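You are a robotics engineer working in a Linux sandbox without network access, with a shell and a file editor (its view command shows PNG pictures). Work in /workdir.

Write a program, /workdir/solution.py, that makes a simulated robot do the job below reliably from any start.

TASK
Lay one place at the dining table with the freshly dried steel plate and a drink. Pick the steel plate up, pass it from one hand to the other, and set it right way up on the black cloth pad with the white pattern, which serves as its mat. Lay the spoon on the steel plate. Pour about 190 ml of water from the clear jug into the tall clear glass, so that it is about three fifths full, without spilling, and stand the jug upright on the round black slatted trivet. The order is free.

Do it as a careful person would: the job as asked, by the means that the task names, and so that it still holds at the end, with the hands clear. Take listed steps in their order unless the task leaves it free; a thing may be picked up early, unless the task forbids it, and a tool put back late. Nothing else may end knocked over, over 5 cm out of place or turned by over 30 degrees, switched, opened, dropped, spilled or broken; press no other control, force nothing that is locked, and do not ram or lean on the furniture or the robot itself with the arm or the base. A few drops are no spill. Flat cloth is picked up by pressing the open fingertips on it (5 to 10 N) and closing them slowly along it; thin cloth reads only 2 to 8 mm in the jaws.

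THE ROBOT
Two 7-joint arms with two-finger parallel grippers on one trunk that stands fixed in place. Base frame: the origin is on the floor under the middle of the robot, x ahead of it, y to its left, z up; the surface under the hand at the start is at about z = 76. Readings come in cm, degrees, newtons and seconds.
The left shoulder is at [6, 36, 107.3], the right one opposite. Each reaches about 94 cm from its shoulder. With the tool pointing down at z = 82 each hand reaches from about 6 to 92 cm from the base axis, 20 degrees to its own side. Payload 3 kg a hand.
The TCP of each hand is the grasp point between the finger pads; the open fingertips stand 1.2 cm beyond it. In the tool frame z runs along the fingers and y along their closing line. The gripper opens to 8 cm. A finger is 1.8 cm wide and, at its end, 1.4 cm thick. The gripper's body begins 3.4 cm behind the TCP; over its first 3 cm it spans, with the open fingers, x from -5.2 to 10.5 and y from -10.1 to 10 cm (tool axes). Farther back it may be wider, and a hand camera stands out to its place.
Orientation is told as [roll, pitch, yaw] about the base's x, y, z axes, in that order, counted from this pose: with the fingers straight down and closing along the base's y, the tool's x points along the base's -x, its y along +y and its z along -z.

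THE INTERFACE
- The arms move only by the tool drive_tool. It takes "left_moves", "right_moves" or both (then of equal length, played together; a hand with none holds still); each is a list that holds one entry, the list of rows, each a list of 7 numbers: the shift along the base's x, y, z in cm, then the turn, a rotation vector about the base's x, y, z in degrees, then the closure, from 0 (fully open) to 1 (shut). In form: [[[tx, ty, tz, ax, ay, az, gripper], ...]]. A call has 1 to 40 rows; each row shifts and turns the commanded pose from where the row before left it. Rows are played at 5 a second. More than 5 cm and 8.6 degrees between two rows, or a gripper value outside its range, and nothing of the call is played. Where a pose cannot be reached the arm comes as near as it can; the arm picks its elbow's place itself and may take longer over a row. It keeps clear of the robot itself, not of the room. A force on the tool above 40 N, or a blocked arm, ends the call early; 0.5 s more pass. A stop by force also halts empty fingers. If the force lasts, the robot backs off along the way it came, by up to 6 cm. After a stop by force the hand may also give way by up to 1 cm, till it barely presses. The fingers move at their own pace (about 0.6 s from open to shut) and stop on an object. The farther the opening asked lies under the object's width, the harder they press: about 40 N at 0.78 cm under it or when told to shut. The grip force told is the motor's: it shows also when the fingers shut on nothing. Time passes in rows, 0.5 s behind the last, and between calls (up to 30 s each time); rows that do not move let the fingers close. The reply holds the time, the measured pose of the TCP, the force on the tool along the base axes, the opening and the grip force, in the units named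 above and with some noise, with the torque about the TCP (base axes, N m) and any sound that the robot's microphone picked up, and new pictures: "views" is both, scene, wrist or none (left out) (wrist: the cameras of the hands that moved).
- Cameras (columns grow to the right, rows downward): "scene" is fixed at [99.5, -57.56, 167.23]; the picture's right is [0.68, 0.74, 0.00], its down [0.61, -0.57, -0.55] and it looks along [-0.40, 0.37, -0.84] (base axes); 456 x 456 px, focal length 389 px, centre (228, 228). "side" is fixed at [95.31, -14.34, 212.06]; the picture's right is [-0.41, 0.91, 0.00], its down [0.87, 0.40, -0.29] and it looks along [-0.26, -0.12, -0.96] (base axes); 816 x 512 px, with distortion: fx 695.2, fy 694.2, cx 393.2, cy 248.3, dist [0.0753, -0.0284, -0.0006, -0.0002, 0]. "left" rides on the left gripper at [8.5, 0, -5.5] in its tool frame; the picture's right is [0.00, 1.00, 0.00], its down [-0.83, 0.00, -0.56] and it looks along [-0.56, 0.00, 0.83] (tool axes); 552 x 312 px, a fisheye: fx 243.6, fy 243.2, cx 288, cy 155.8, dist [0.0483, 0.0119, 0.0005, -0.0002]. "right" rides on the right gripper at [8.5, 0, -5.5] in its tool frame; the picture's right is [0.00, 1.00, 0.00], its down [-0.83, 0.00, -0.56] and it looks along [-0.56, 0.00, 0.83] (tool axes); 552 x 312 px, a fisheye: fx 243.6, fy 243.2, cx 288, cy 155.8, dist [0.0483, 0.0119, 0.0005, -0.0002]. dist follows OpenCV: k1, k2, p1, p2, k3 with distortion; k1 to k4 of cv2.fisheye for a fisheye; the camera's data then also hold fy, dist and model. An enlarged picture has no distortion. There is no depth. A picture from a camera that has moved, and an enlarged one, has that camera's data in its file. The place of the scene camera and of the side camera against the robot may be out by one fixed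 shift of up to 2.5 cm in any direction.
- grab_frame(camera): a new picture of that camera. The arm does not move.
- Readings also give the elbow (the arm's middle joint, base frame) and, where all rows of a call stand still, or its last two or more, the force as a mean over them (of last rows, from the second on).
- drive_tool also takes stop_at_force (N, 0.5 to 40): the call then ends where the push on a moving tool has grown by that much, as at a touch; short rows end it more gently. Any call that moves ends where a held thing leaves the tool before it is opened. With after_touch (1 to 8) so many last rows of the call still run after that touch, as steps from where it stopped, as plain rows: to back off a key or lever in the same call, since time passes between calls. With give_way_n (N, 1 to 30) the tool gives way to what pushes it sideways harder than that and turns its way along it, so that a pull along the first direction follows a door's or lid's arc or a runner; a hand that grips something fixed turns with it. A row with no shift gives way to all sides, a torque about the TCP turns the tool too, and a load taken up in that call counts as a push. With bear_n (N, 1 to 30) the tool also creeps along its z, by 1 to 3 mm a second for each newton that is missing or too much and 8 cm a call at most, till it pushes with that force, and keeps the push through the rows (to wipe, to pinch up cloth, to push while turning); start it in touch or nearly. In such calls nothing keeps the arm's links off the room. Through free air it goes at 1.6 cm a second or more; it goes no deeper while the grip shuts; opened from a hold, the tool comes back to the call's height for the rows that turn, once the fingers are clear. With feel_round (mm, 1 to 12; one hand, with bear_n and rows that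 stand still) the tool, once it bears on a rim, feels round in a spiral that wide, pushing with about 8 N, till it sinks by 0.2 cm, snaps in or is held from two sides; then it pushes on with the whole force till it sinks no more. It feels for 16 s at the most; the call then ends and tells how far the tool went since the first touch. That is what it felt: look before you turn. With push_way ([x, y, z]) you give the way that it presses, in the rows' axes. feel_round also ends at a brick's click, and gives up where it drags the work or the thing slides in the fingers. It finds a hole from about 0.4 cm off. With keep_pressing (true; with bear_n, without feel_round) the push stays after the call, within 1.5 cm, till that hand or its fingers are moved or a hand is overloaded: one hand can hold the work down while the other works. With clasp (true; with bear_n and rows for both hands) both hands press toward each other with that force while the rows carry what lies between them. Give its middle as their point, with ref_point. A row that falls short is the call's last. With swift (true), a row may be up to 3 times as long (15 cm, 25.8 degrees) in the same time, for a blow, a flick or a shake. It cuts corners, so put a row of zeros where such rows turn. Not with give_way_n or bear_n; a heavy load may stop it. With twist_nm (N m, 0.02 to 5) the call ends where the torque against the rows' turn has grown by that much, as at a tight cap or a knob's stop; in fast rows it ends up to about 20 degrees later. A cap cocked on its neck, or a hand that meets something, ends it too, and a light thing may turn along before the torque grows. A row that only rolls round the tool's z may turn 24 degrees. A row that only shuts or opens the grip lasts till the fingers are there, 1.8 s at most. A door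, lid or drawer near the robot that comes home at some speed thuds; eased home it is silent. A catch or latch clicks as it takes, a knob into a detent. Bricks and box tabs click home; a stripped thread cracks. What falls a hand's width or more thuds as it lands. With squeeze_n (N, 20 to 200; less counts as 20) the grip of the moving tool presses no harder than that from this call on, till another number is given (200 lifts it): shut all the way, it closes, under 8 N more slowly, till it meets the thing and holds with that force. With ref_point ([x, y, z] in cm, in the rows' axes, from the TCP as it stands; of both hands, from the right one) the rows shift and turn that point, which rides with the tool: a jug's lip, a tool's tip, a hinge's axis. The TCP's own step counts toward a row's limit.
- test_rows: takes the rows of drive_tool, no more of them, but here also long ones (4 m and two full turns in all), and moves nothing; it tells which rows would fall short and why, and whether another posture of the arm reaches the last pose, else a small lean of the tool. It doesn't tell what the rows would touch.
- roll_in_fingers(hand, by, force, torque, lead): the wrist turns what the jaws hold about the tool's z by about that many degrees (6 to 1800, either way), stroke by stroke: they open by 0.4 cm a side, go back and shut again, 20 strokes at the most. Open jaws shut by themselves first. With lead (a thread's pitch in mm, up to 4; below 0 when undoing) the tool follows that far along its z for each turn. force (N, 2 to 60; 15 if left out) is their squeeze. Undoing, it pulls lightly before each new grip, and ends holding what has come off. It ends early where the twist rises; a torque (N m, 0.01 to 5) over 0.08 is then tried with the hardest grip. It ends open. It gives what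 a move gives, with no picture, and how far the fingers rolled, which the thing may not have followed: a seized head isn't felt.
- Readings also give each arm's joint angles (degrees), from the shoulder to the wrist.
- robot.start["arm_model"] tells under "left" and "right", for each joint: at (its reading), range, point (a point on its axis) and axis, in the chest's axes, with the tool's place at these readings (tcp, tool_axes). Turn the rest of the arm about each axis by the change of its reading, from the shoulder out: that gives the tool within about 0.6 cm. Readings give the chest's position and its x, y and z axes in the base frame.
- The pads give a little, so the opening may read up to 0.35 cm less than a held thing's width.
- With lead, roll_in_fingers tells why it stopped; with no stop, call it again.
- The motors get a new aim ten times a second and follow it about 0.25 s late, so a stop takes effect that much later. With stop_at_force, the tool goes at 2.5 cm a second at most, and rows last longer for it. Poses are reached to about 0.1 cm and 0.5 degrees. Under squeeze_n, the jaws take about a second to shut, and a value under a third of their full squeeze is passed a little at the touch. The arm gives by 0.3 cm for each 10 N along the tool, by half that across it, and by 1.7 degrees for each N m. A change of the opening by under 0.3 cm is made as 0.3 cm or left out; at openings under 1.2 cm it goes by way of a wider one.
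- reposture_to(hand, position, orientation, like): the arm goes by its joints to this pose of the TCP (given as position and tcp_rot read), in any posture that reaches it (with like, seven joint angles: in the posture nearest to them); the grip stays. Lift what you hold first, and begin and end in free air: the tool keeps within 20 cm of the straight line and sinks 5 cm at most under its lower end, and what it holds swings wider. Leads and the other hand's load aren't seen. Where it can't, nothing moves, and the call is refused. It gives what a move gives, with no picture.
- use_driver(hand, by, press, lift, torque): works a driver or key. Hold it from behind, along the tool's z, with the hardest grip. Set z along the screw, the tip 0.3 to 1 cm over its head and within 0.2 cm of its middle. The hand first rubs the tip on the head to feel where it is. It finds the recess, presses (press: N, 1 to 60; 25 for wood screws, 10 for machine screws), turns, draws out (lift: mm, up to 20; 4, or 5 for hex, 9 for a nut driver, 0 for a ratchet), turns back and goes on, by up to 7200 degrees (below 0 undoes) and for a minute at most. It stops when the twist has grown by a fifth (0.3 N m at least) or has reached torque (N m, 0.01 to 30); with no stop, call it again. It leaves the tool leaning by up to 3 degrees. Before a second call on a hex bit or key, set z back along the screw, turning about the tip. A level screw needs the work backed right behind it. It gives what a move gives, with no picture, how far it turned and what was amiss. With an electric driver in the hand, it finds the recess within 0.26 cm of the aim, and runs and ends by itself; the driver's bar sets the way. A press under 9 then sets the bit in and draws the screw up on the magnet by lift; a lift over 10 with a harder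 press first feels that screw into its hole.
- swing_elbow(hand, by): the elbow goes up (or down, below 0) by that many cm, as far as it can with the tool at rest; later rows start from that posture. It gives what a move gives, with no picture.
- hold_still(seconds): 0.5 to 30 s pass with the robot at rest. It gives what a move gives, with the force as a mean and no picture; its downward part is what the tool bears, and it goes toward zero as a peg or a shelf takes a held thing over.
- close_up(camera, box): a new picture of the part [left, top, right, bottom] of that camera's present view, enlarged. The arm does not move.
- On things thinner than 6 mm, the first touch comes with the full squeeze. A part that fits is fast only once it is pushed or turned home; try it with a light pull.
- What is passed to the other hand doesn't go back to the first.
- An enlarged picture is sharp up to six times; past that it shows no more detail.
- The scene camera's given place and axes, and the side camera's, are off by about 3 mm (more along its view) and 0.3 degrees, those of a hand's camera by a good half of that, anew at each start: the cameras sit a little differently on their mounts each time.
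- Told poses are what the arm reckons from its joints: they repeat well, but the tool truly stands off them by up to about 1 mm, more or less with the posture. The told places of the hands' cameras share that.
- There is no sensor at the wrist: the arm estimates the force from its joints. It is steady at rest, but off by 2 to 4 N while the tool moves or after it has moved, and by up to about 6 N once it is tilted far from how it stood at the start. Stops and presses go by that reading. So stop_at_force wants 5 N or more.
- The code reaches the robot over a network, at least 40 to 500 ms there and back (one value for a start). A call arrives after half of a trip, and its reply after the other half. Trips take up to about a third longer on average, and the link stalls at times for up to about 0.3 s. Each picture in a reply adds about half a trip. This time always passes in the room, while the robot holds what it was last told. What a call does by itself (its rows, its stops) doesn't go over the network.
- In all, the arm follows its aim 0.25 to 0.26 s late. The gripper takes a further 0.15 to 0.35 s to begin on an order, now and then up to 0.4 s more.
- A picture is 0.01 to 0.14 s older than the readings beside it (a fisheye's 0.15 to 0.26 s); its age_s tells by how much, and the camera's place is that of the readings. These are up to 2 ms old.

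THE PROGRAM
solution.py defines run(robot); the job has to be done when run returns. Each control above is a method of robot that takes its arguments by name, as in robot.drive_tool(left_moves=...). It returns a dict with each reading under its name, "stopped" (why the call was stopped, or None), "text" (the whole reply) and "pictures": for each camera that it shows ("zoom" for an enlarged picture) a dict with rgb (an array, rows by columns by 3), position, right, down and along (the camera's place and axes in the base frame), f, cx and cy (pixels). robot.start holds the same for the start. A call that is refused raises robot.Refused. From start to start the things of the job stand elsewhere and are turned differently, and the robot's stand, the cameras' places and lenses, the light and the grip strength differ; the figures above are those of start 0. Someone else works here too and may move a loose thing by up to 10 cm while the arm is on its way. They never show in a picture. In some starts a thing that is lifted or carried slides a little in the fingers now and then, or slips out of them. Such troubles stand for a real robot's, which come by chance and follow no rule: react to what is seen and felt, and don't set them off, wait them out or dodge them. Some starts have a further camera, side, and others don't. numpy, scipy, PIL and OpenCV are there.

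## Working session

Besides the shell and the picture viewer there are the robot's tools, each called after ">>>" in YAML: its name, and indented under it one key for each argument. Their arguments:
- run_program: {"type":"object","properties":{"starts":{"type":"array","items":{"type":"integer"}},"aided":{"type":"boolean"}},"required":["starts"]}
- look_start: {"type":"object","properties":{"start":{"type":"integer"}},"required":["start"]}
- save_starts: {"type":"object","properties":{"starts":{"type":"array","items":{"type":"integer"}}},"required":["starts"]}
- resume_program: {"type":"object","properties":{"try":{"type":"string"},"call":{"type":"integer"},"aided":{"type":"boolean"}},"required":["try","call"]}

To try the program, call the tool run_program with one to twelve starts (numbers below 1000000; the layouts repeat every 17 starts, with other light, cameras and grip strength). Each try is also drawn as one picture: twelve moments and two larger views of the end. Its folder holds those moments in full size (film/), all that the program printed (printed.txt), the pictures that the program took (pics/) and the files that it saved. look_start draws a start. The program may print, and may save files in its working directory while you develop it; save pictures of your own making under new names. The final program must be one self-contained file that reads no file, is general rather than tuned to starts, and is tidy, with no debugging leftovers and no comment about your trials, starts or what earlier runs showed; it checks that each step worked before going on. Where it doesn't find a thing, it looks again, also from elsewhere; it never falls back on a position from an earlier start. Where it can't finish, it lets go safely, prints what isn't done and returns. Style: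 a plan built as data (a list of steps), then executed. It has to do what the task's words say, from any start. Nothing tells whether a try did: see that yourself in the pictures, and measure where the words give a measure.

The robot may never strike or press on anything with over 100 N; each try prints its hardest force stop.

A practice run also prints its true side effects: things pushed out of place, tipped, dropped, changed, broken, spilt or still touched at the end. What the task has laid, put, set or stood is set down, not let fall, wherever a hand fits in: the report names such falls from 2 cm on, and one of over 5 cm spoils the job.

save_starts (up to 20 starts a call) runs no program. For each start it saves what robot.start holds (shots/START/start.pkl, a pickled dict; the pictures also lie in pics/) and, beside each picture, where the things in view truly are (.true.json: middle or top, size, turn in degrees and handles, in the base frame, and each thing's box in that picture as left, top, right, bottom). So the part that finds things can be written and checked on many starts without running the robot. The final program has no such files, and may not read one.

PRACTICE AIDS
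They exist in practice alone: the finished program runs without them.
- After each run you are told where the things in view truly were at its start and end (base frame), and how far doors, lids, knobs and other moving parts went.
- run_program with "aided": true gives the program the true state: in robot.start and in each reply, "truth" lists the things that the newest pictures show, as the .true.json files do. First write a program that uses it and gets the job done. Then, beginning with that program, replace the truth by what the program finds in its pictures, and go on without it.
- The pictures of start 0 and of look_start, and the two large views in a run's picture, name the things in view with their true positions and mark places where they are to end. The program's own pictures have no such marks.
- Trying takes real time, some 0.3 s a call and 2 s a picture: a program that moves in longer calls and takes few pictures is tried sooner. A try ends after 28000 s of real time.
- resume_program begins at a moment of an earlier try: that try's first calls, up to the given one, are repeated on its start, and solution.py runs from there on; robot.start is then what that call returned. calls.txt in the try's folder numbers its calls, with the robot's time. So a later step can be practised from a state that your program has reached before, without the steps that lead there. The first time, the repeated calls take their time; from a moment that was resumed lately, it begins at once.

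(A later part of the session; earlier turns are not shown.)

```bash
cd /workdir && sed -n '/pick_jug/,$p' runs/023_start0/log.txt | cut -c1-170 | grep -v "measure [gt]" | head -60; echo; sed -n '/pick_jug/,$p' runs/023_start3/log.txt | cut -c1-200 | grep -v "measure [gt]"| head -34;  echo; sed -n '/== pour/,$p' runs/023_start5/log.txt | cut -c1-200 | head -50
```

```text
[130] == pick_jug t 205.3 cpu 21
[142]  measure jug 0.62 [ 77.8 -50.3  76. ] yaw -90 err [-0.2 -0.1] yaw -0.5 true z 86.5 tilt 0
[147]  way turn the jug right -60 merit 9.8 of 2 [ -20.   42.    5.   51.   -4.   87. -105.]
[148]   grip right 0.35 w 5.2 F 0.1 [-0.1  1.   0.1] z 110.5
[150]   refine [0.46] shift [0.1 0.2 0. ] turn [0.  0.  1.2]
[152]   grip right 1 w 2.16 F 40.0 [-1.  -0.   1.5] z 94.5
[154]   grip right 0.35 w 5.15 F 0.0 [-1.  -0.   1.6] z 94.5
[157]   grip right 0 w 7.96 F 0.1 [-0.8  1.5 -1.7] z 108.0
[161]  measure jug 0.58 [ 77.8 -50.4  76. ] yaw -149 err [-0.1 -0.3] yaw 0.6 true z 86.5 tilt 0
[166]  way the jug's handle right (0, 1, 24) merit 64.0 of 1 [  -1.    2.    1.  129. -118.   62.   48.]
[167]   grip right 0.75 w 1.98 F 0.1 [-1.7  2.   2.8] z 112.8
[169]   refine [0.52] shift [-0.2  0.1  0. ] turn [ 0.   0.  -1.4]
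[173]   refine [0.28] shift [-0.2 -0.   0. ] turn [ 0.   0.  -1.8]
[175]   grip right 0 w 6.42 F 0.1 [-0.4  3.  -3.6] z 88.7
[177] == pour t 300.9 cpu 26
[183]  way watch the glass left (300, 52) merit 7.6 of 4 [-10.  16.  46. 104.   5.  36. -31.]
[188]   refine [0.4, 0.16] shift [ 0.5 -0.3  0.8] turn [-0.2 -0.4 -8.7]
[188]  in hand jug True w 6.66 err [-0.5  0.8  0.5] tilt 44.3/43 yaw -152/-140.0
[194]  water 0 tilt 45.9/44 Fz -11.87
[198]  water 0 tilt 48.0/46 Fz -11.08
[202]  water 0 tilt 49.8/48 Fz -10.4
[206]  water 0 tilt 51.7/50 Fz -11.99
[210]  water 0 tilt 53.8/52 Fz -9.42
[214]  water 0 tilt 56.1/54 Fz -11.02
[218]  water 0 tilt 57.9/56 Fz -10.13
[222]  water 0 tilt 59.8/58 Fz -11.22
[226]  water 0 tilt 61.7/60 Fz -11.22
[230]  water 0 tilt 64.0/62 Fz -10.8
[234]  water 0 tilt 65.7/64 Fz -10.77
[238]  water 0 tilt 67.9/66 Fz -10.93
[242]  water 0 tilt 69.7/68 Fz -10.7
[246]  water 0 tilt 71.7/70 Fz -10.93
[250]  water 0 tilt 73.9/72 Fz -11.28
[254]  water 0 tilt 75.6/74 Fz -11.81
[258]  water 63 tilt 77.7/76 Fz -10.34
[262]  water 124 tilt 79.5/78 Fz -10.01
[266]  water 172 tilt 81.1/79 Fz -9.55
[270]  water 187 tilt 81.5/80 Fz -9.64
[273]  water 185 tilt 0.6/1 Fz -8.25
[275] == stand_jug t 429.4 cpu 28
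[292]   grip right 0.75 w 1.98 F 0.1 [-0.7  2.3 -2.5] z 90.3
[295]   grip right 0 w 8.01 F 0.0 [0.2 2.6 2.5] z 108.1
[301]  measure jug 0.66 [ 89.6 -17.9  77.8] yaw -133 err [-0.1 -0.3] yaw -1.2 true z 88.3 tilt 0

[130] == pick_jug t 198.8 cpu 21
[142]  measure jug 0.67 [ 67.6 -45.2  76. ] yaw -92 err [-0.4 -0. ] yaw -1.7 true z 86.5 tilt 0
[147]  way turn the jug right 105 merit 8.2 of 3 [ -16.   14.    0.   95.    0.   70. -103.]
[148]   grip right 0.35 w 5.15 F 0.1 [ 0.8 -0.6 -1.9] z 110.6
[150]   refine [0.49] shift [0.3 0.6 0. ] turn [0.  0.  2.2]
[152]   grip right 1 w 2.17 F 43.0 [ 2.4 -1.2 -0.8] z 94.6
[154]   grip right 0.35 w 5.18 F 0.1 [ 0.8 -0.4 -1.7] z 94.5
[157]   grip right 0 w 7.97 F 0.1 [-0.4 -1.2  0.6] z 108.1
[161]  measure jug 0.68 [ 67.2 -45.1  76. ] yaw 12 err [-0.4 -0. ] yaw 0.1 true z 86.5 tilt 0
[166]  way the jug's handle right (0, -1, 24) merit 63.9 of 1 [  24.   34.   -8.   87.  -80.  100. -150.]
[167]   grip right 0.75 w 2.05 F 0.0 [ 3.7  0.9 -2.3] z 112.8
[169]   refine [0.55] shift [0.9 0.  0. ] turn [0.  0.  3.2]
[171]   text drive_tool ['the right forearm leant on something, up to 21 N', 'stopped in row 8 (right hand): the arm was blocked; the commanded pose is now the measured one']
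[171] TROUBLE the right hand was stopped: stopped in row 8 (right hand): the arm was blocked; the commanded pose is now the measured one
[173]   grip right 0.75 w 2.05 F 0.0 [ 2.3  0.7 -2.3] z 90.2
[176]   grip right 0 w 8.0 F 0.1 [ 3.   0.6 -2.6] z 108.0
[176] == pick_jug t 289.9 cpu 28
[188]  measure jug 0.68 [ 67.2 -45.1  76. ] yaw 13 err [-0.4 -0. ] yaw 1.0 true z 86.5 tilt 0
[193]  way the jug's handle right (0, -1, 24) merit 63.9 of 1 [  31.   33.  -16.   88.  -76.   96. -150.]
[194]   grip right 0.75 w 1.98 F 0.1 [ 1.7 -0.  -3.7] z 112.8
[196]   refine [0.54] shift [0.9 0.  0. ] turn [0.  0.  2.7]
[198]   text drive_tool ['the right forearm leant on something, up to 9 N']
[200]   refine [0.18] shift [ 0.4 -0.2  0. ] turn [  0.   0. -24.]
[200] TROUBLE the jug is not where it was
[202]   grip right 0.75 w 1.98 F 0.0 [ 2.4 -0.4 -2.4] z 88.8
[203]   text drive_tool ['the right forearm leant on something, up to 29 N', 'stopped in row 4 (right hand): the arm was blocked; the commanded pose is now the measured one']
[205]   grip right 0 w 8.0 F 0.1 [ 1.8 -0.5 -2.4] z 108.1
[205] == pick_jug t 339.8 cpu 34
[217]  measure jug 0.68 [ 67.2 -45.1  76. ] yaw 12 err [-0.4 -0. ] yaw -0.2 true z 86.5 tilt 0
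[222]  way the jug's handle right (0, -1, 24) merit 63.9 of 1 [  33.   35.  -20.   87.  -74.   96. -151.]
[223]   grip right 0.75 w 2.01 F 0.2 [ 3.1  0.9 -1.9] z 112.9
[225]   refine [0.54] shift [0.9 0.  0. ] turn [0.  0.  3.6]
[229]   refine [0.16] shift [ 0.3 -0.2  0. ] turn [  0.   0. -20.]
[229] TROUBLE the jug is not where it was

[177] == pour t 299.0 cpu 26
[188]  way watch the glass left (280, 52) merit 3.3 of 2 [-27.  11.  45. 104.  25.  55. -76.]
[193]   refine [0.13, 0.1] shift [ 4.2 -0.  -1.4] turn [ -0.7  -9.3 -20.8]
[193]  in hand jug False w 6.64 err [-0.1  0.1 -0.3] tilt 43.7/42 yaw 80/74.0
[199]  water 0 tilt 45.8/44 Fz -8.09
[203]  water 0 tilt 47.8/46 Fz -7.66
[207]  water 0 tilt 49.7/48 Fz -7.71
[211]  water 0 tilt 51.8/50 Fz -8.66
[215]  water 0 tilt 53.4/52 Fz -7.78
[219]  water 0 tilt 55.2/54 Fz -8.95
[223]  water 0 tilt 57.6/56 Fz -9.28
[227]  water 0 tilt 59.1/58 Fz -9.29
[231]  water 0 tilt 61.3/60 Fz -8.08
[235]  water 0 tilt 63.1/62 Fz -10.29
[239]  water 311 tilt 64.9/64 Fz -8.95
[242]  water 25 tilt 0.3/1 Fz -8.02
[244] == stand_jug t 378.0 cpu 28
[248]  measure trivet 0.60 [ 91.2 -19.6  76. ] yaw 0 err [ 0.2 -0.3] yaw 0.0 true z 76.9 tilt 0
[258]   text drive_tool ['the right forearm leant on something, up to 4 N']
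[260]   text drive_tool ['the right forearm leant on something, up to 10 N']
[261]   text hold_still ['the right forearm leant on something, up to 10 N']
[262]   text drive_tool ['the right forearm leant on something, up to 29 N']
[263]   text hold_still ['the right forearm leant on something, up to 34 N']
[264]   text drive_tool ['the right forearm leant on something, up to 45 N', 'stopped in row 1 (right hand): the arm was blocked (forearm on something outside); the commanded pose is now the measured 
[264] TROUBLE the right hand was stopped: stopped in row 1 (right hand): the arm was blocked (forearm on something outside); the commanded pose is now the measured one
[265]   text hold_still ['the right forearm leant on something, up to 27 N']
[265] == stand_jug t 406.7 cpu 28
[266]   text reposture_to ['the right forearm leant on something, up to 26 N']
[267]   text drive_tool ['the right forearm leant on something, up to 26 N']
[268]   text hold_still ['the right forearm leant on something, up to 25 N']
[269]  measure trivet 0.20 [ 82.4 -18.2  76. ] yaw 0 err [-8.6  1.1] yaw 0.0 true z 76.9 tilt 0
[270]   text reposture_to ['the right forearm leant on something, up to 27 N']
[271]   text drive_tool ['the right forearm leant on something, up to 24 N']
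[272]   text hold_still ['the right forearm leant on something, up to 24 N']
[274]   text reposture_to ['the right forearm leant on something, up to 24 N']
[275]   text drive_tool ['the right forearm leant on something, up to 24 N']
[276]   text hold_still ['the right forearm leant on something, up to 24 N']
[278]   text reposture_to ['the right forearm leant on something, up to 25 N']
[279]   text drive_tool ['the right forearm leant on something, up to 25 N']
[280]   text hold_still ['the right forearm leant on something, up to 23 N']
[281]  measure trivet 0.20 [93.9 10.5 76. ] yaw 0 err [ 2.9 29.8] yaw 0.0 true z 76.9 tilt 0
[282]   text reposture_to ['the right forearm leant on something, up to 28 N']
[283]   text drive_tool ['the right forearm leant on something, up to 25 N']
[284]   text hold_still ['the right forearm leant on something, up to 21 N']
[285]  measure trivet 0.20 [ 95.2 -43.1  76. ] yaw 0 err [  4.2 -23.8] yaw 0.0 true z 76.9 tilt 0
[286]   text reposture_to ['the right forearm leant on something, up to 22 N']
[287]   text drive_tool ['the right forearm leant on something, up to 22 N']
[288]   text hold_still ['the right forearm leant on something, up to 22 N']
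[289]  measure trivet 0.21 [ 95.6 -41.1  76. ] yaw 0 err [  4.6 -21.8] yaw 0.0 true z 76.9 tilt 0
[290]   text reposture_to ['the right forearm leant on something, up to 24 N']
```

View /workdir/runs/023_start0/film.png

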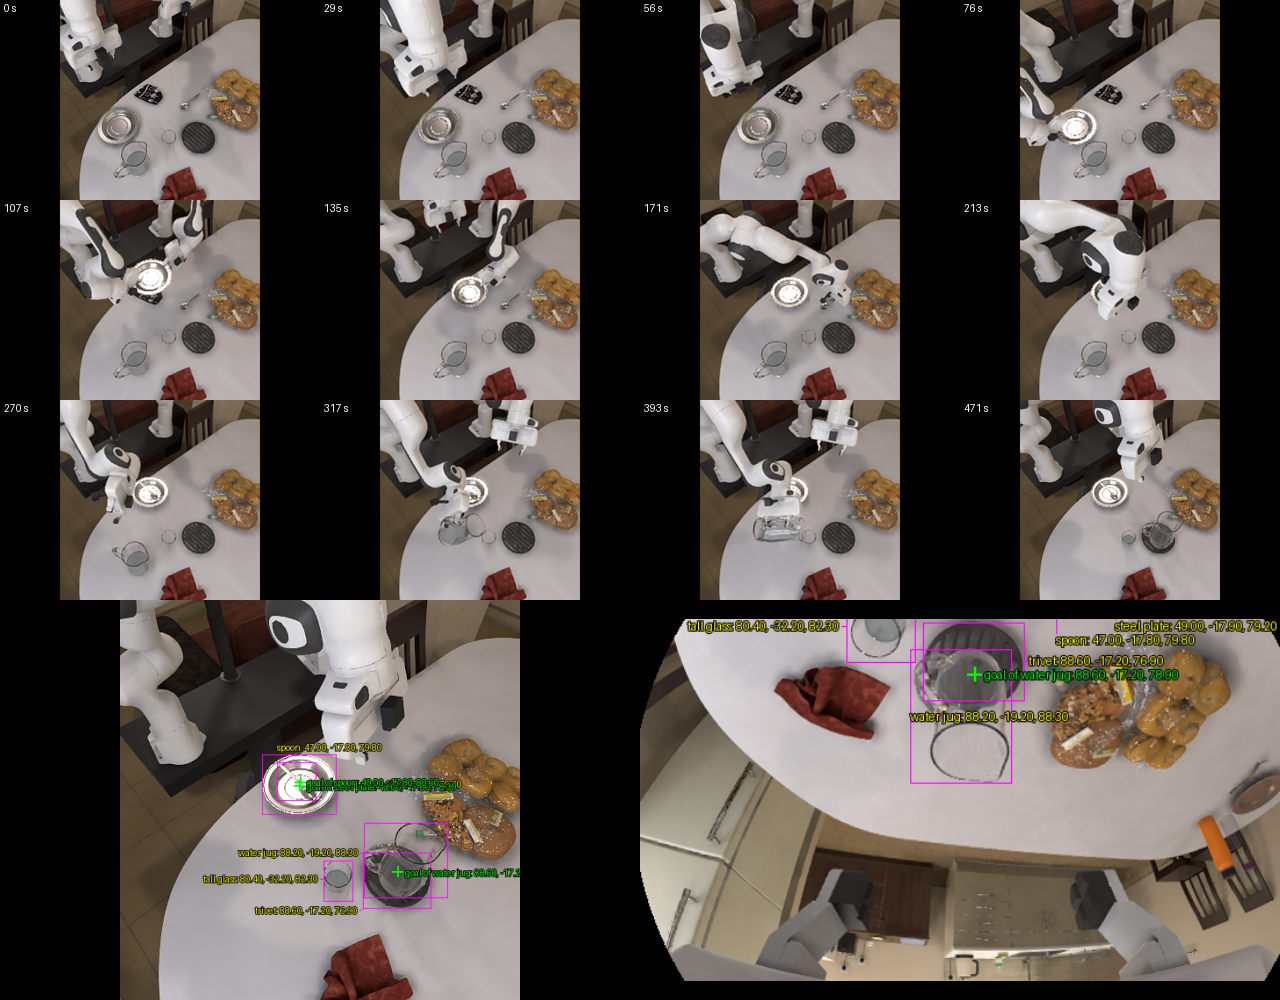

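```bash
cd /workdir && ls && wc -l src/*.py dev/*.py
```

```text
__pycache__
dev
mont.py
pics
runs
shots
solution.py
src
start0
  165 src/a_base.py
  291 src/b_arm.py
  227 src/c_see.py
  309 src/d_job.py
  447 src/e_steps.py
   16 dev/chair.py
   39 dev/collect.py
   87 dev/dry.py
   10 dev/ds.py
   72 dev/harness.py
   14 dev/lay.py
  124 dev/lib0.py
   18 dev/null.py
   19 dev/rect.py
   19 dev/t_see.py
   17 dev/x_jug.py
   23 dev/x_spoon.py
 1897 total
```

```bash
cd /workdir && cat src/a_base.py src/b_arm.py
```

```text
"""Lay one place at the table: the plate on its mat, the spoon on the plate,
water in the glass and the jug on the trivet.

Lengths are in cm, angles in degrees, poses are 4 x 4 matrices in the base frame.
The job is the list PLAN at the end of the file; run() executes it.
"""
import warnings
from collections import Counter, namedtuple

import cv2
import numpy as np
from scipy import ndimage
from scipy.spatial.transform import Rotation

TABLE = 76.0
X, Y, Z = np.eye(3)


class Trouble(Exception):
    """A step did not work out; the plan decides where to go on."""


# ------------------------------------------------------------------ geometry

def vec(*values):
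    return np.array(values, float)


def unit(v):
    return np.asarray(v, float) / np.linalg.norm(v, axis=-1, keepdims=True)


def sin(angle):
    return np.sin(np.radians(angle))


def cos(angle):
    return np.cos(np.radians(angle))


def heading(angle):
    """Level unit vector(s) at this angle from the base's x."""
    return np.stack([cos(angle), sin(angle), np.zeros(np.shape(angle))], -1)


def bearing(v):
    return np.degrees(np.arctan2(v[1], v[0]))


def wrap(angle):
    return (angle + 180.0) % 360.0 - 180.0


def gap(a, b):
    """Level distance between two points."""
    return float(np.hypot(a[0] - b[0], a[1] - b[1]))


def turn(rotvec):
    return Rotation.from_rotvec(rotvec, degrees=True).as_matrix()


def turn_between(start, end):
    return Rotation.from_matrix(end[..., :3, :3] @ np.swapaxes(start[..., :3, :3], -1, -2)).as_rotvec(degrees=True)


def pose(position=(0, 0, 0), axes=np.eye(3)):
    shape = np.broadcast_shapes(np.shape(position)[:-1], np.shape(axes)[:-2])
    result = np.tile(np.eye(4), shape + (1, 1))
    result[..., :3, :3], result[..., :3, 3] = axes, position
    return result


def aimed(position, z, x):
    """Pose whose z is given and whose x is as near to the given one as can be."""
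    z = unit(z)
    x = unit(x - np.dot(x, z) * z)
    return pose(position, np.c_[x, np.cross(z, x), z])


def standing(position, yaw=0.0):
    return pose(position, turn(Z * yaw))


def shifted(start, shift):
    return pose(start[:3, 3] + shift, start[:3, :3])


def backed(start, distance):
    return shifted(start, -distance * start[:3, 2])


def at_height(start, z):
    return shifted(start, Z * (z - start[2, 3]))


def carry(frame, points):
    """Points of a frame (or of many frames) in the base frame."""
    return points @ np.swapaxes(frame[..., :3, :3], -1, -2) + frame[..., None, :3, 3]


def inverse(frame):
    return np.linalg.inv(frame)


def between(start, end, share):
    position = start[..., :3, 3] + share * (end[..., :3, 3] - start[..., :3, 3])
    return pose(position, turn(share * turn_between(start, end)) @ start[..., :3, :3])


def steps_between(start, end, length, angle):
    shift = np.linalg.norm(end[..., :3, 3] - start[..., :3, 3], axis=-1).max()
    swing = np.linalg.norm(turn_between(start, end), axis=-1).max()
    return int(max(1, np.ceil(shift / length - 1e-6), np.ceil(swing / angle - 1e-6)))


def circle(radius, height, count=72):
    return heading(np.arange(count) * 360.0 / count) * radius + Z * height


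# ------------------------------------------------------------------- cameras

class View:
    """A picture with the camera that took it."""

    def __init__(self, data):
        self.rgb = data['rgb']
        self.frame = pose(data['position'], np.c_[data['right'], data['down'], data['along']])
        self.focal = vec(data['f'], data.get('fy') or data['f'])
        self.centre = vec(data['cx'], data['cy'])
        self.fisheye = data.get('model') == 'fisheye'
        self.dist = np.r_[data['dist'] if data.get('model') else [], np.zeros(5)]
        self.size = vec(*self.rgb.shape[1::-1])

    def project(self, points, frame=None):
        frame = self.frame if frame is None else frame
        local = (np.asarray(points) - frame[:3, 3]) @ frame[:3, :3]
        side, depth, k = local[..., :2], local[..., 2:], self.dist
        if self.fisheye:
            radius = np.linalg.norm(side, axis=-1, keepdims=True) + 1e-9
            angle = np.arctan2(radius, depth)
            flat = side / radius * angle * np.polyval([k[3], k[2], k[1], k[0], 1], np.minimum(angle, 1.6) ** 2)
        else:
            flat = side / np.maximum(depth, 1e-3)
            if k.any():
                flat = flat * np.polyval([k[4], k[1], k[0], 1], np.minimum((flat ** 2).sum(-1, keepdims=True), 1.5))
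        return flat * self.focal + self.centre

    def shows(self, pixels, border=2):
        return ((pixels > border) & (pixels < self.size - border)).all(-1)

    def scale_at(self, point):
        """Pixels to a centimetre at this point."""
        return self.focal[0] / np.linalg.norm(point - self.frame[:3, 3])


def sample(image, pixels):
    """Values of an image at pixel places of any shape."""
    flat = np.clip(pixels.reshape(-1, 2) - 0.5, -9, 9999).astype(np.float32)
    count = len(flat)
    flat = np.vstack([flat, np.zeros((-count % 1024, 2), np.float32)]).reshape(-1, 1024, 2)
    values = cv2.remap(image, flat, None, cv2.INTER_LINEAR, borderMode=cv2.BORDER_CONSTANT)
    return values.reshape((-1,) + image.shape[2:])[:count].reshape(pixels.shape[:-1] + image.shape[2:])


# ---------------------------------------------------------------------- arms

FINGERS_DOWN = np.diag([-1.0, 1.0, -1.0])
SIGHT = vec(-sin(24), 0, cos(24))      # middle of the hand camera's free view, tool axes
HIGH = 113.0                           # the TCP travels at this height or above
# Turned in farther than this, a shoulder's bulge swings out; on the left a chair stands there.
SHOULDER_TURN = {'left': 32.0, 'right': 110.0}
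LOWEST_ELBOW = {'left': 112.0, 'right': 102.0}

# The hand and the wrist as balls (x, y, z, radius) in the tool frame.
HAND = np.array([(x, y, z, 1.3) for x in (-1, 1) for y in (-9, -4.5, 0, 4.5, 9) for z in (-4.6, -9.5)]
                + [(0, y, z, 1.3) for y in (-4.8, 4.8) for z in (0, -2.3)]
                + [(-4.0, 0, -6.5, 2.3), (5.0, 0, -8.0, 2.2), (9.1, 0, -6.8, 2.8), (-5.2, 5.2, -13.0, 2.8),
                   (0, 0, -13.5, 4.7), (0, 0, -18.0, 4.7), (0, 0, -22.0, 5.0)])
NOTHING = np.zeros((0, 4))


class Arm:
    """One arm: its kinematics, and its moves with the commanded pose kept in step."""

    def __init__(self, link, side):
        self.link, self.side = link, side
        start = link.reply
        model = start['arm_model'][side]
        chest = pose(start['chest position'], np.array(start['chest axes'], float).T)
        self.zero = np.radians(model['at'])
        self.low, self.high = np.radians(model['range']).T
        self.low[0], self.high[0] = np.radians([-110.0, SHOULDER_TURN[side]])
        self.points = carry(chest, np.array(model['point'], float))
        self.axes = unit(model['axis']) @ chest[:3, :3].T
        self.skews = np.array([np.cross(np.eye(3), axis) for axis in self.axes])
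        self.tool = chest @ pose(model['tcp'], Rotation.from_matrix(np.array(model['tool_axes']).T).as_matrix())
        self.shoulder = self.points[0]
        self.camera = View(start['pictures'][side])
        self.mount = inverse(self.measured) @ self.camera.frame
        self.aim = self.measured
        self.closure = float(np.clip(1 - self.width / 8.0, 0, 1))

    # readings

    @property
    def measured(self):
        reply = self.link.reply
        axes = Rotation.from_euler('xyz', reply[self.side + '_tcp_rot'], degrees=True).as_matrix() @ FINGERS_DOWN
        return pose(reply[self.side + '_position'], axes)

    @property
    def joints(self):
        return np.radians(self.link.reply[self.side + '_joint angles'])

    @property
    def width(self):
        return self.link.reply[self.side + '_gripper_width']

    @property
    def force(self):
        reply = self.link.reply
        return np.array(reply.get(self.side + '_mean force') or reply[self.side + '_contact_force'], float)

    # kinematics, for many postures at once

    def forward(self, joints):
        count = len(joints)
        axes, shift = np.tile(np.eye(3), (count, 1, 1)), np.zeros((count, 3))
        points, lines = np.empty((count, 7, 3)), np.empty((count, 7, 3))
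        for j, skew in enumerate(self.skews):
            points[:, j], lines[:, j] = axes @ self.points[j] + shift, axes @ self.axes[j]
            angle = (joints[:, j] - self.zero[j])[:, None, None]
            axes = axes @ (np.eye(3) + np.sin(angle) * skew + (1 - np.cos(angle)) * (skew @ skew))
            shift = points[:, j] - axes @ self.points[j]
        return pose(shift, axes) @ self.tool, points, lines

    def solve(self, joints, goals, rounds, centring=0.0):
        """Damped least squares; gives the joints, the miss in cm and the joints' places."""
        for done in range(rounds + 1):
            tool, points, lines = self.forward(joints)
            error = np.c_[(goals[..., :3, 3] - tool[:, :3, 3]) / 30, np.radians(turn_between(tool, goals))]
            miss = np.linalg.norm(error, axis=1)
            if done == rounds:
                return joints, miss * 30, points
            transposed = np.concatenate([np.cross(lines, tool[:, None, :3, 3] - points) / 30, lines], 2)
            jacobian = transposed.transpose(0, 2, 1)
            undo = transposed @ np.linalg.inv(jacobian @ transposed + 1e-3 * np.eye(6))
            step = (undo @ (error * np.minimum(1, 0.5 / (miss + 1e-9))[:, None])[..., None])[..., 0]
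            if centring and done < rounds - 3:
                pull = -centring * ((2 * joints - self.low - self.high) / (self.high - self.low)) ** 3
                step += pull - (undo @ jacobian @ pull[..., None])[..., 0]
            joints = joints + np.clip(step, -0.4, 0.4)
            if centring:
                joints = np.clip(joints, self.low, self.high)

    def slack(self, joints):
        """Degrees to the nearest joint stop; a stretched elbow counts as one."""
        to_stop = np.degrees(np.minimum(joints - self.low, self.high - joints).min(-1))
        return np.minimum(to_stop, np.degrees(joints[..., 3]) - 30)

    def postures(self, goals, start, alike):
        """A few different postures for each goal, all of them alike to the start or not: (goal numbers, joints)."""
        if alike:
            seeds = start + np.radians([(swivel, 0, -swivel, 0, 0, 0, 0) for swivel in (0, -35, 35)])
        else:
            seeds = np.vstack([start, np.radians([(q1, 25, -q1 / 2, 100, q5, q6, q7) for q1 in (-50, 20) for q7 in (-130, 40)
                                                  for q5, q6 in ((0, 70), (-100, 40), (100, 40))])])
        joints, miss, points = self.solve(np.tile(seeds, (len(goals), 1)), np.repeat(goals, len(seeds), 0), 35, 0.3)
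        good = (miss < 0.2) & (points[:, 3, 2] > LOWEST_ELBOW[self.side]) & (np.abs(joints[:, 2]) < 2.1)
        merit = np.minimum(self.slack(joints), 35) - 2 * np.abs(joints - start).sum(1)
        keep, apart = (3 if len(goals) < 30 else 2), (0.3 if alike else 0.7)
        chosen = []
        for first in range(0, len(joints), len(seeds)):
            kept = []
            for i in sorted(range(first, first + len(seeds)), key=lambda n: -merit[n]):
                if good[i] and len(kept) < keep and all(np.abs(joints[i] - joints[k]).max() > apart for k in kept):
                    kept.append(i)
            chosen += kept
        chosen = np.array(chosen, int)
        return chosen // len(seeds), joints[chosen]

    def track(self, joints, routes):
        """Follow routes (route, key, 4, 4) from the given postures as the robot would, without moving.

        Gives the joints at each key, the poses and the forearm on the way, and the least slack.
        """
        joints, miss, points = self.solve(joints, routes[:, 0], 2)
        at_keys, poses, links = [joints], [routes[:, 0]], [forearm(points)]
        slack = np.maximum(self.slack(joints), 5)
        for key in range(1, routes.shape[1]):
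            count = steps_between(routes[:, key - 1], routes[:, key], 3.0, 8.0)
            for n in range(count):
                poses.append(between(routes[:, key - 1], routes[:, key], (n + 1) / count))
                joints, miss, points = self.solve(joints, poses[-1], 3)
                slack = np.minimum(slack + (99 if len(poses) == 2 else 0), self.slack(joints) - 20 * np.maximum(miss - 0.2, 0))
                links.append(forearm(points))
            at_keys.append(joints)
        return np.stack(at_keys, 1), np.stack(poses, 1), np.stack(links, 1), slack

    def swing(self, joints):
        """The poses and the forearm on the way to each of these postures, going by the joints."""
        way = self.joints + np.linspace(0.1, 1, 10)[:, None] * (joints - self.joints)[:, None]
        poses, points, _ = self.forward(way.reshape(-1, 7))
        return poses.reshape(len(joints), -1, 4, 4), forearm(points).reshape(len(joints), 10, -1, 4)

    def guide(self, start, joints, count):
        """Ways to each of these postures on which the tool goes straight, in `count` short swings.

        Gives the joints, the poses and the forearm after each swing, and the least slack.
        """
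        shares = np.linspace(0, 1, count + 1)[1:]
        ends = self.forward(np.vstack([start, joints]))[0]
        poses = np.stack([between(ends[:1], ends[1:], share) for share in shares], 1)
        way = start + shares[:, None] * (joints - start)[:, None]
        way, miss, points = self.solve(way.reshape(-1, 7), poses.reshape(-1, 4, 4), 12, 0.1)
        slack = (self.slack(way) - 20 * np.maximum(miss - 0.2, 0)).reshape(-1, count).min(1)
        way = way.reshape(-1, count, 7)
        jump = np.abs(np.diff(way, axis=1, prepend=np.tile(start, (len(way), 1, 1)))).max((1, 2))
        return way, poses, forearm(points).reshape(len(way), count, -1, 4), np.where(jump < 4.5 / count, slack, -1)

    def balls(self):
        """The arm as it stands, as balls in the base frame."""
        points = self.forward(self.joints[None])[1]
        return np.vstack([placed(self.aim, HAND), forearm(points)[0]])

    # moves

    def play(self, poses, **options):
        """Drive through the poses, a row each. Gives the reason where it was cut short."""
        for first in range(0, len(poses), 40):
            rows = self.rows(poses[first:first + 40])
            reply = self.link.call('drive_tool', **{self.side + '_moves': [rows]}, **options)
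            self.aim = poses[first:first + 40][-1]
            if reply['stopped'] or 'out of reach' in reply['text']:
                self.aim = self.measured
                return reply['stopped'] or 'out of reach'
        return None

    def rows(self, poses):
        return [[*map(float, end[:3, 3] - start[:3, 3]), *map(float, turn_between(start, end)), self.closure]
                for start, end in zip([self.aim] + list(poses), poses)]

    def move(self, *keys, speed=3.0, spin=6.0, eased=False, **options):
        """Go through the keys in straight lines, by at most `speed` cm and `spin` degrees a row."""
        poses = []
        for start, end in zip((self.aim,) + keys, keys):
            count = steps_between(start, end, speed, spin)
            shares = np.linspace(0, 1, count + 1)[1:]
            if eased:
                shares = 0.5 - 0.5 * np.cos(np.linspace(0, np.pi, int(count * 1.6) + 3)[1:])
            poses += [between(start, end, share) for share in shares]
        return self.play(poses, **options)

    def go(self, *keys, **options):
        """A move that has to arrive."""
        reason = self.move(*keys, **options)
        if reason:
            raise Trouble(f'the {self.side} hand was stopped: {reason.strip()}')

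    def reaches(self, *keys):
        text = self.link.robot.test_rows(**{self.side + '_moves': [self.rows(keys)]})['text']
        return 'fall short' not in text

    def grip(self, closure, squeeze=200):
        self.closure = float(closure)
        self.play([self.aim] * 4, squeeze_n=squeeze)
        return self.width

    def swing_to(self, goal, joints, exact=True):
        """Go by the joints; False where the robot refuses."""
        with warnings.catch_warnings():
            warnings.simplefilter('ignore')
            angles = Rotation.from_matrix(goal[:3, :3] @ FINGERS_DOWN).as_euler('xyz', degrees=True)
        try:
            self.link.call('reposture_to', hand=self.side, position=goal[:3, 3].tolist(),
                           orientation=angles.tolist(), like=np.degrees(joints).tolist())
        except self.link.robot.Refused:
            return False
        self.aim = self.measured
        return not self.link.reply['stopped'] and not (exact and self.move(goal))

    def guide_to(self, goal, joints):
        """Go straight to a pose and arrive in this posture."""
        count = max(steps_between(self.aim, goal, 5.0, 10.0), int(np.abs(joints - self.joints).max() / 0.25) + 1)
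        way, poses, _, _ = self.guide(self.joints, joints[None], count)
        for stop, posture in zip(poses[0], way[0]):
            if not self.swing_to(stop, posture, exact=False):
                raise Trouble(f'the {self.side} hand did not get through')
        self.go(goal)

    def looking(self, target, azimuth, slant, distance, roll=0.0):
        """Tool pose from which the camera looks at the target along that way."""
        sight = heading(azimuth) * sin(slant) - Z * cos(slant)
        back = turn(sight * roll) @ (-heading(azimuth) * cos(slant) - Z * sin(slant))
        return aimed(target - distance * sight, sight, back) @ inverse(aimed(self.mount[:3, 3], SIGHT, X))


def placed(frames, balls):
    centres = carry(frames, balls[:, :3])
    return np.concatenate([centres, np.broadcast_to(balls[:, 3:], centres.shape[:-1] + (1,))], -1)


def forearm(points):
    """Balls from the wrist to the elbow."""
    shares = np.linspace(0, 1, 5)[None, :, None]
    centres = points[:, None, 4] * (1 - shares) + points[:, None, 3] * shares
    return np.concatenate([centres, np.full(centres.shape[:-1] + (1,), 7.0)], -1)


def room_to_posts(balls, posts):
    """Least distance of each route's balls from upright cylinders (x, y, radius, top)."""
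    room = np.full(len(balls), 99.0)
    for x, y, radius, top in posts:
        out = np.hypot(balls[..., 0] - x, balls[..., 1] - y) - radius
        over = balls[..., 2] - top
        distance = np.hypot(np.maximum(out, 0), np.maximum(over, 0)) + np.minimum(np.maximum(out, over), 0)
        room = np.minimum(room, (distance - balls[..., 3]).reshape(len(balls), -1).min(1))
    return room


def room_to_heaps(balls, heaps):
    """The same for a grid of distances, with 1 cm cells, over the map of the table."""
    cells = balls[..., :3].reshape(-1, 3) - (MAP_X.min(), MAP_Y.min(), TABLE)
    distance = ndimage.map_coordinates(heaps, cells.T, order=1, cval=99.0)
    return (distance.reshape(len(balls), -1) - balls[..., 3].reshape(len(balls), -1)).min(1)


def room_to_balls(balls, others):
    room = np.full(len(balls), 99.0)
    for other in others:
        distance = np.linalg.norm(balls[..., :3] - other[:3], axis=-1) - balls[..., 3] - other[3]
        room = np.minimum(room, distance.reshape(len(balls), -1).min(1))
    return room


class Link:
    """The connection to the robot; keeps the newest readings."""

    def __init__(self, robot):
        self.robot, self.reply = robot, robot.start

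    def call(self, tool, **arguments):
        self.reply = getattr(self.robot, tool)(**arguments)
        return self.reply

    def wait(self, seconds=0.5):
        self.call('hold_still', seconds=seconds)

    def picture(self, camera):
        return View(self.robot.grab_frame(camera=camera)['pictures'][camera])

    def close_up(self, camera, box):
        return View(self.robot.close_up(camera=camera, box=[int(edge) for edge in box])['pictures']['zoom'])
```

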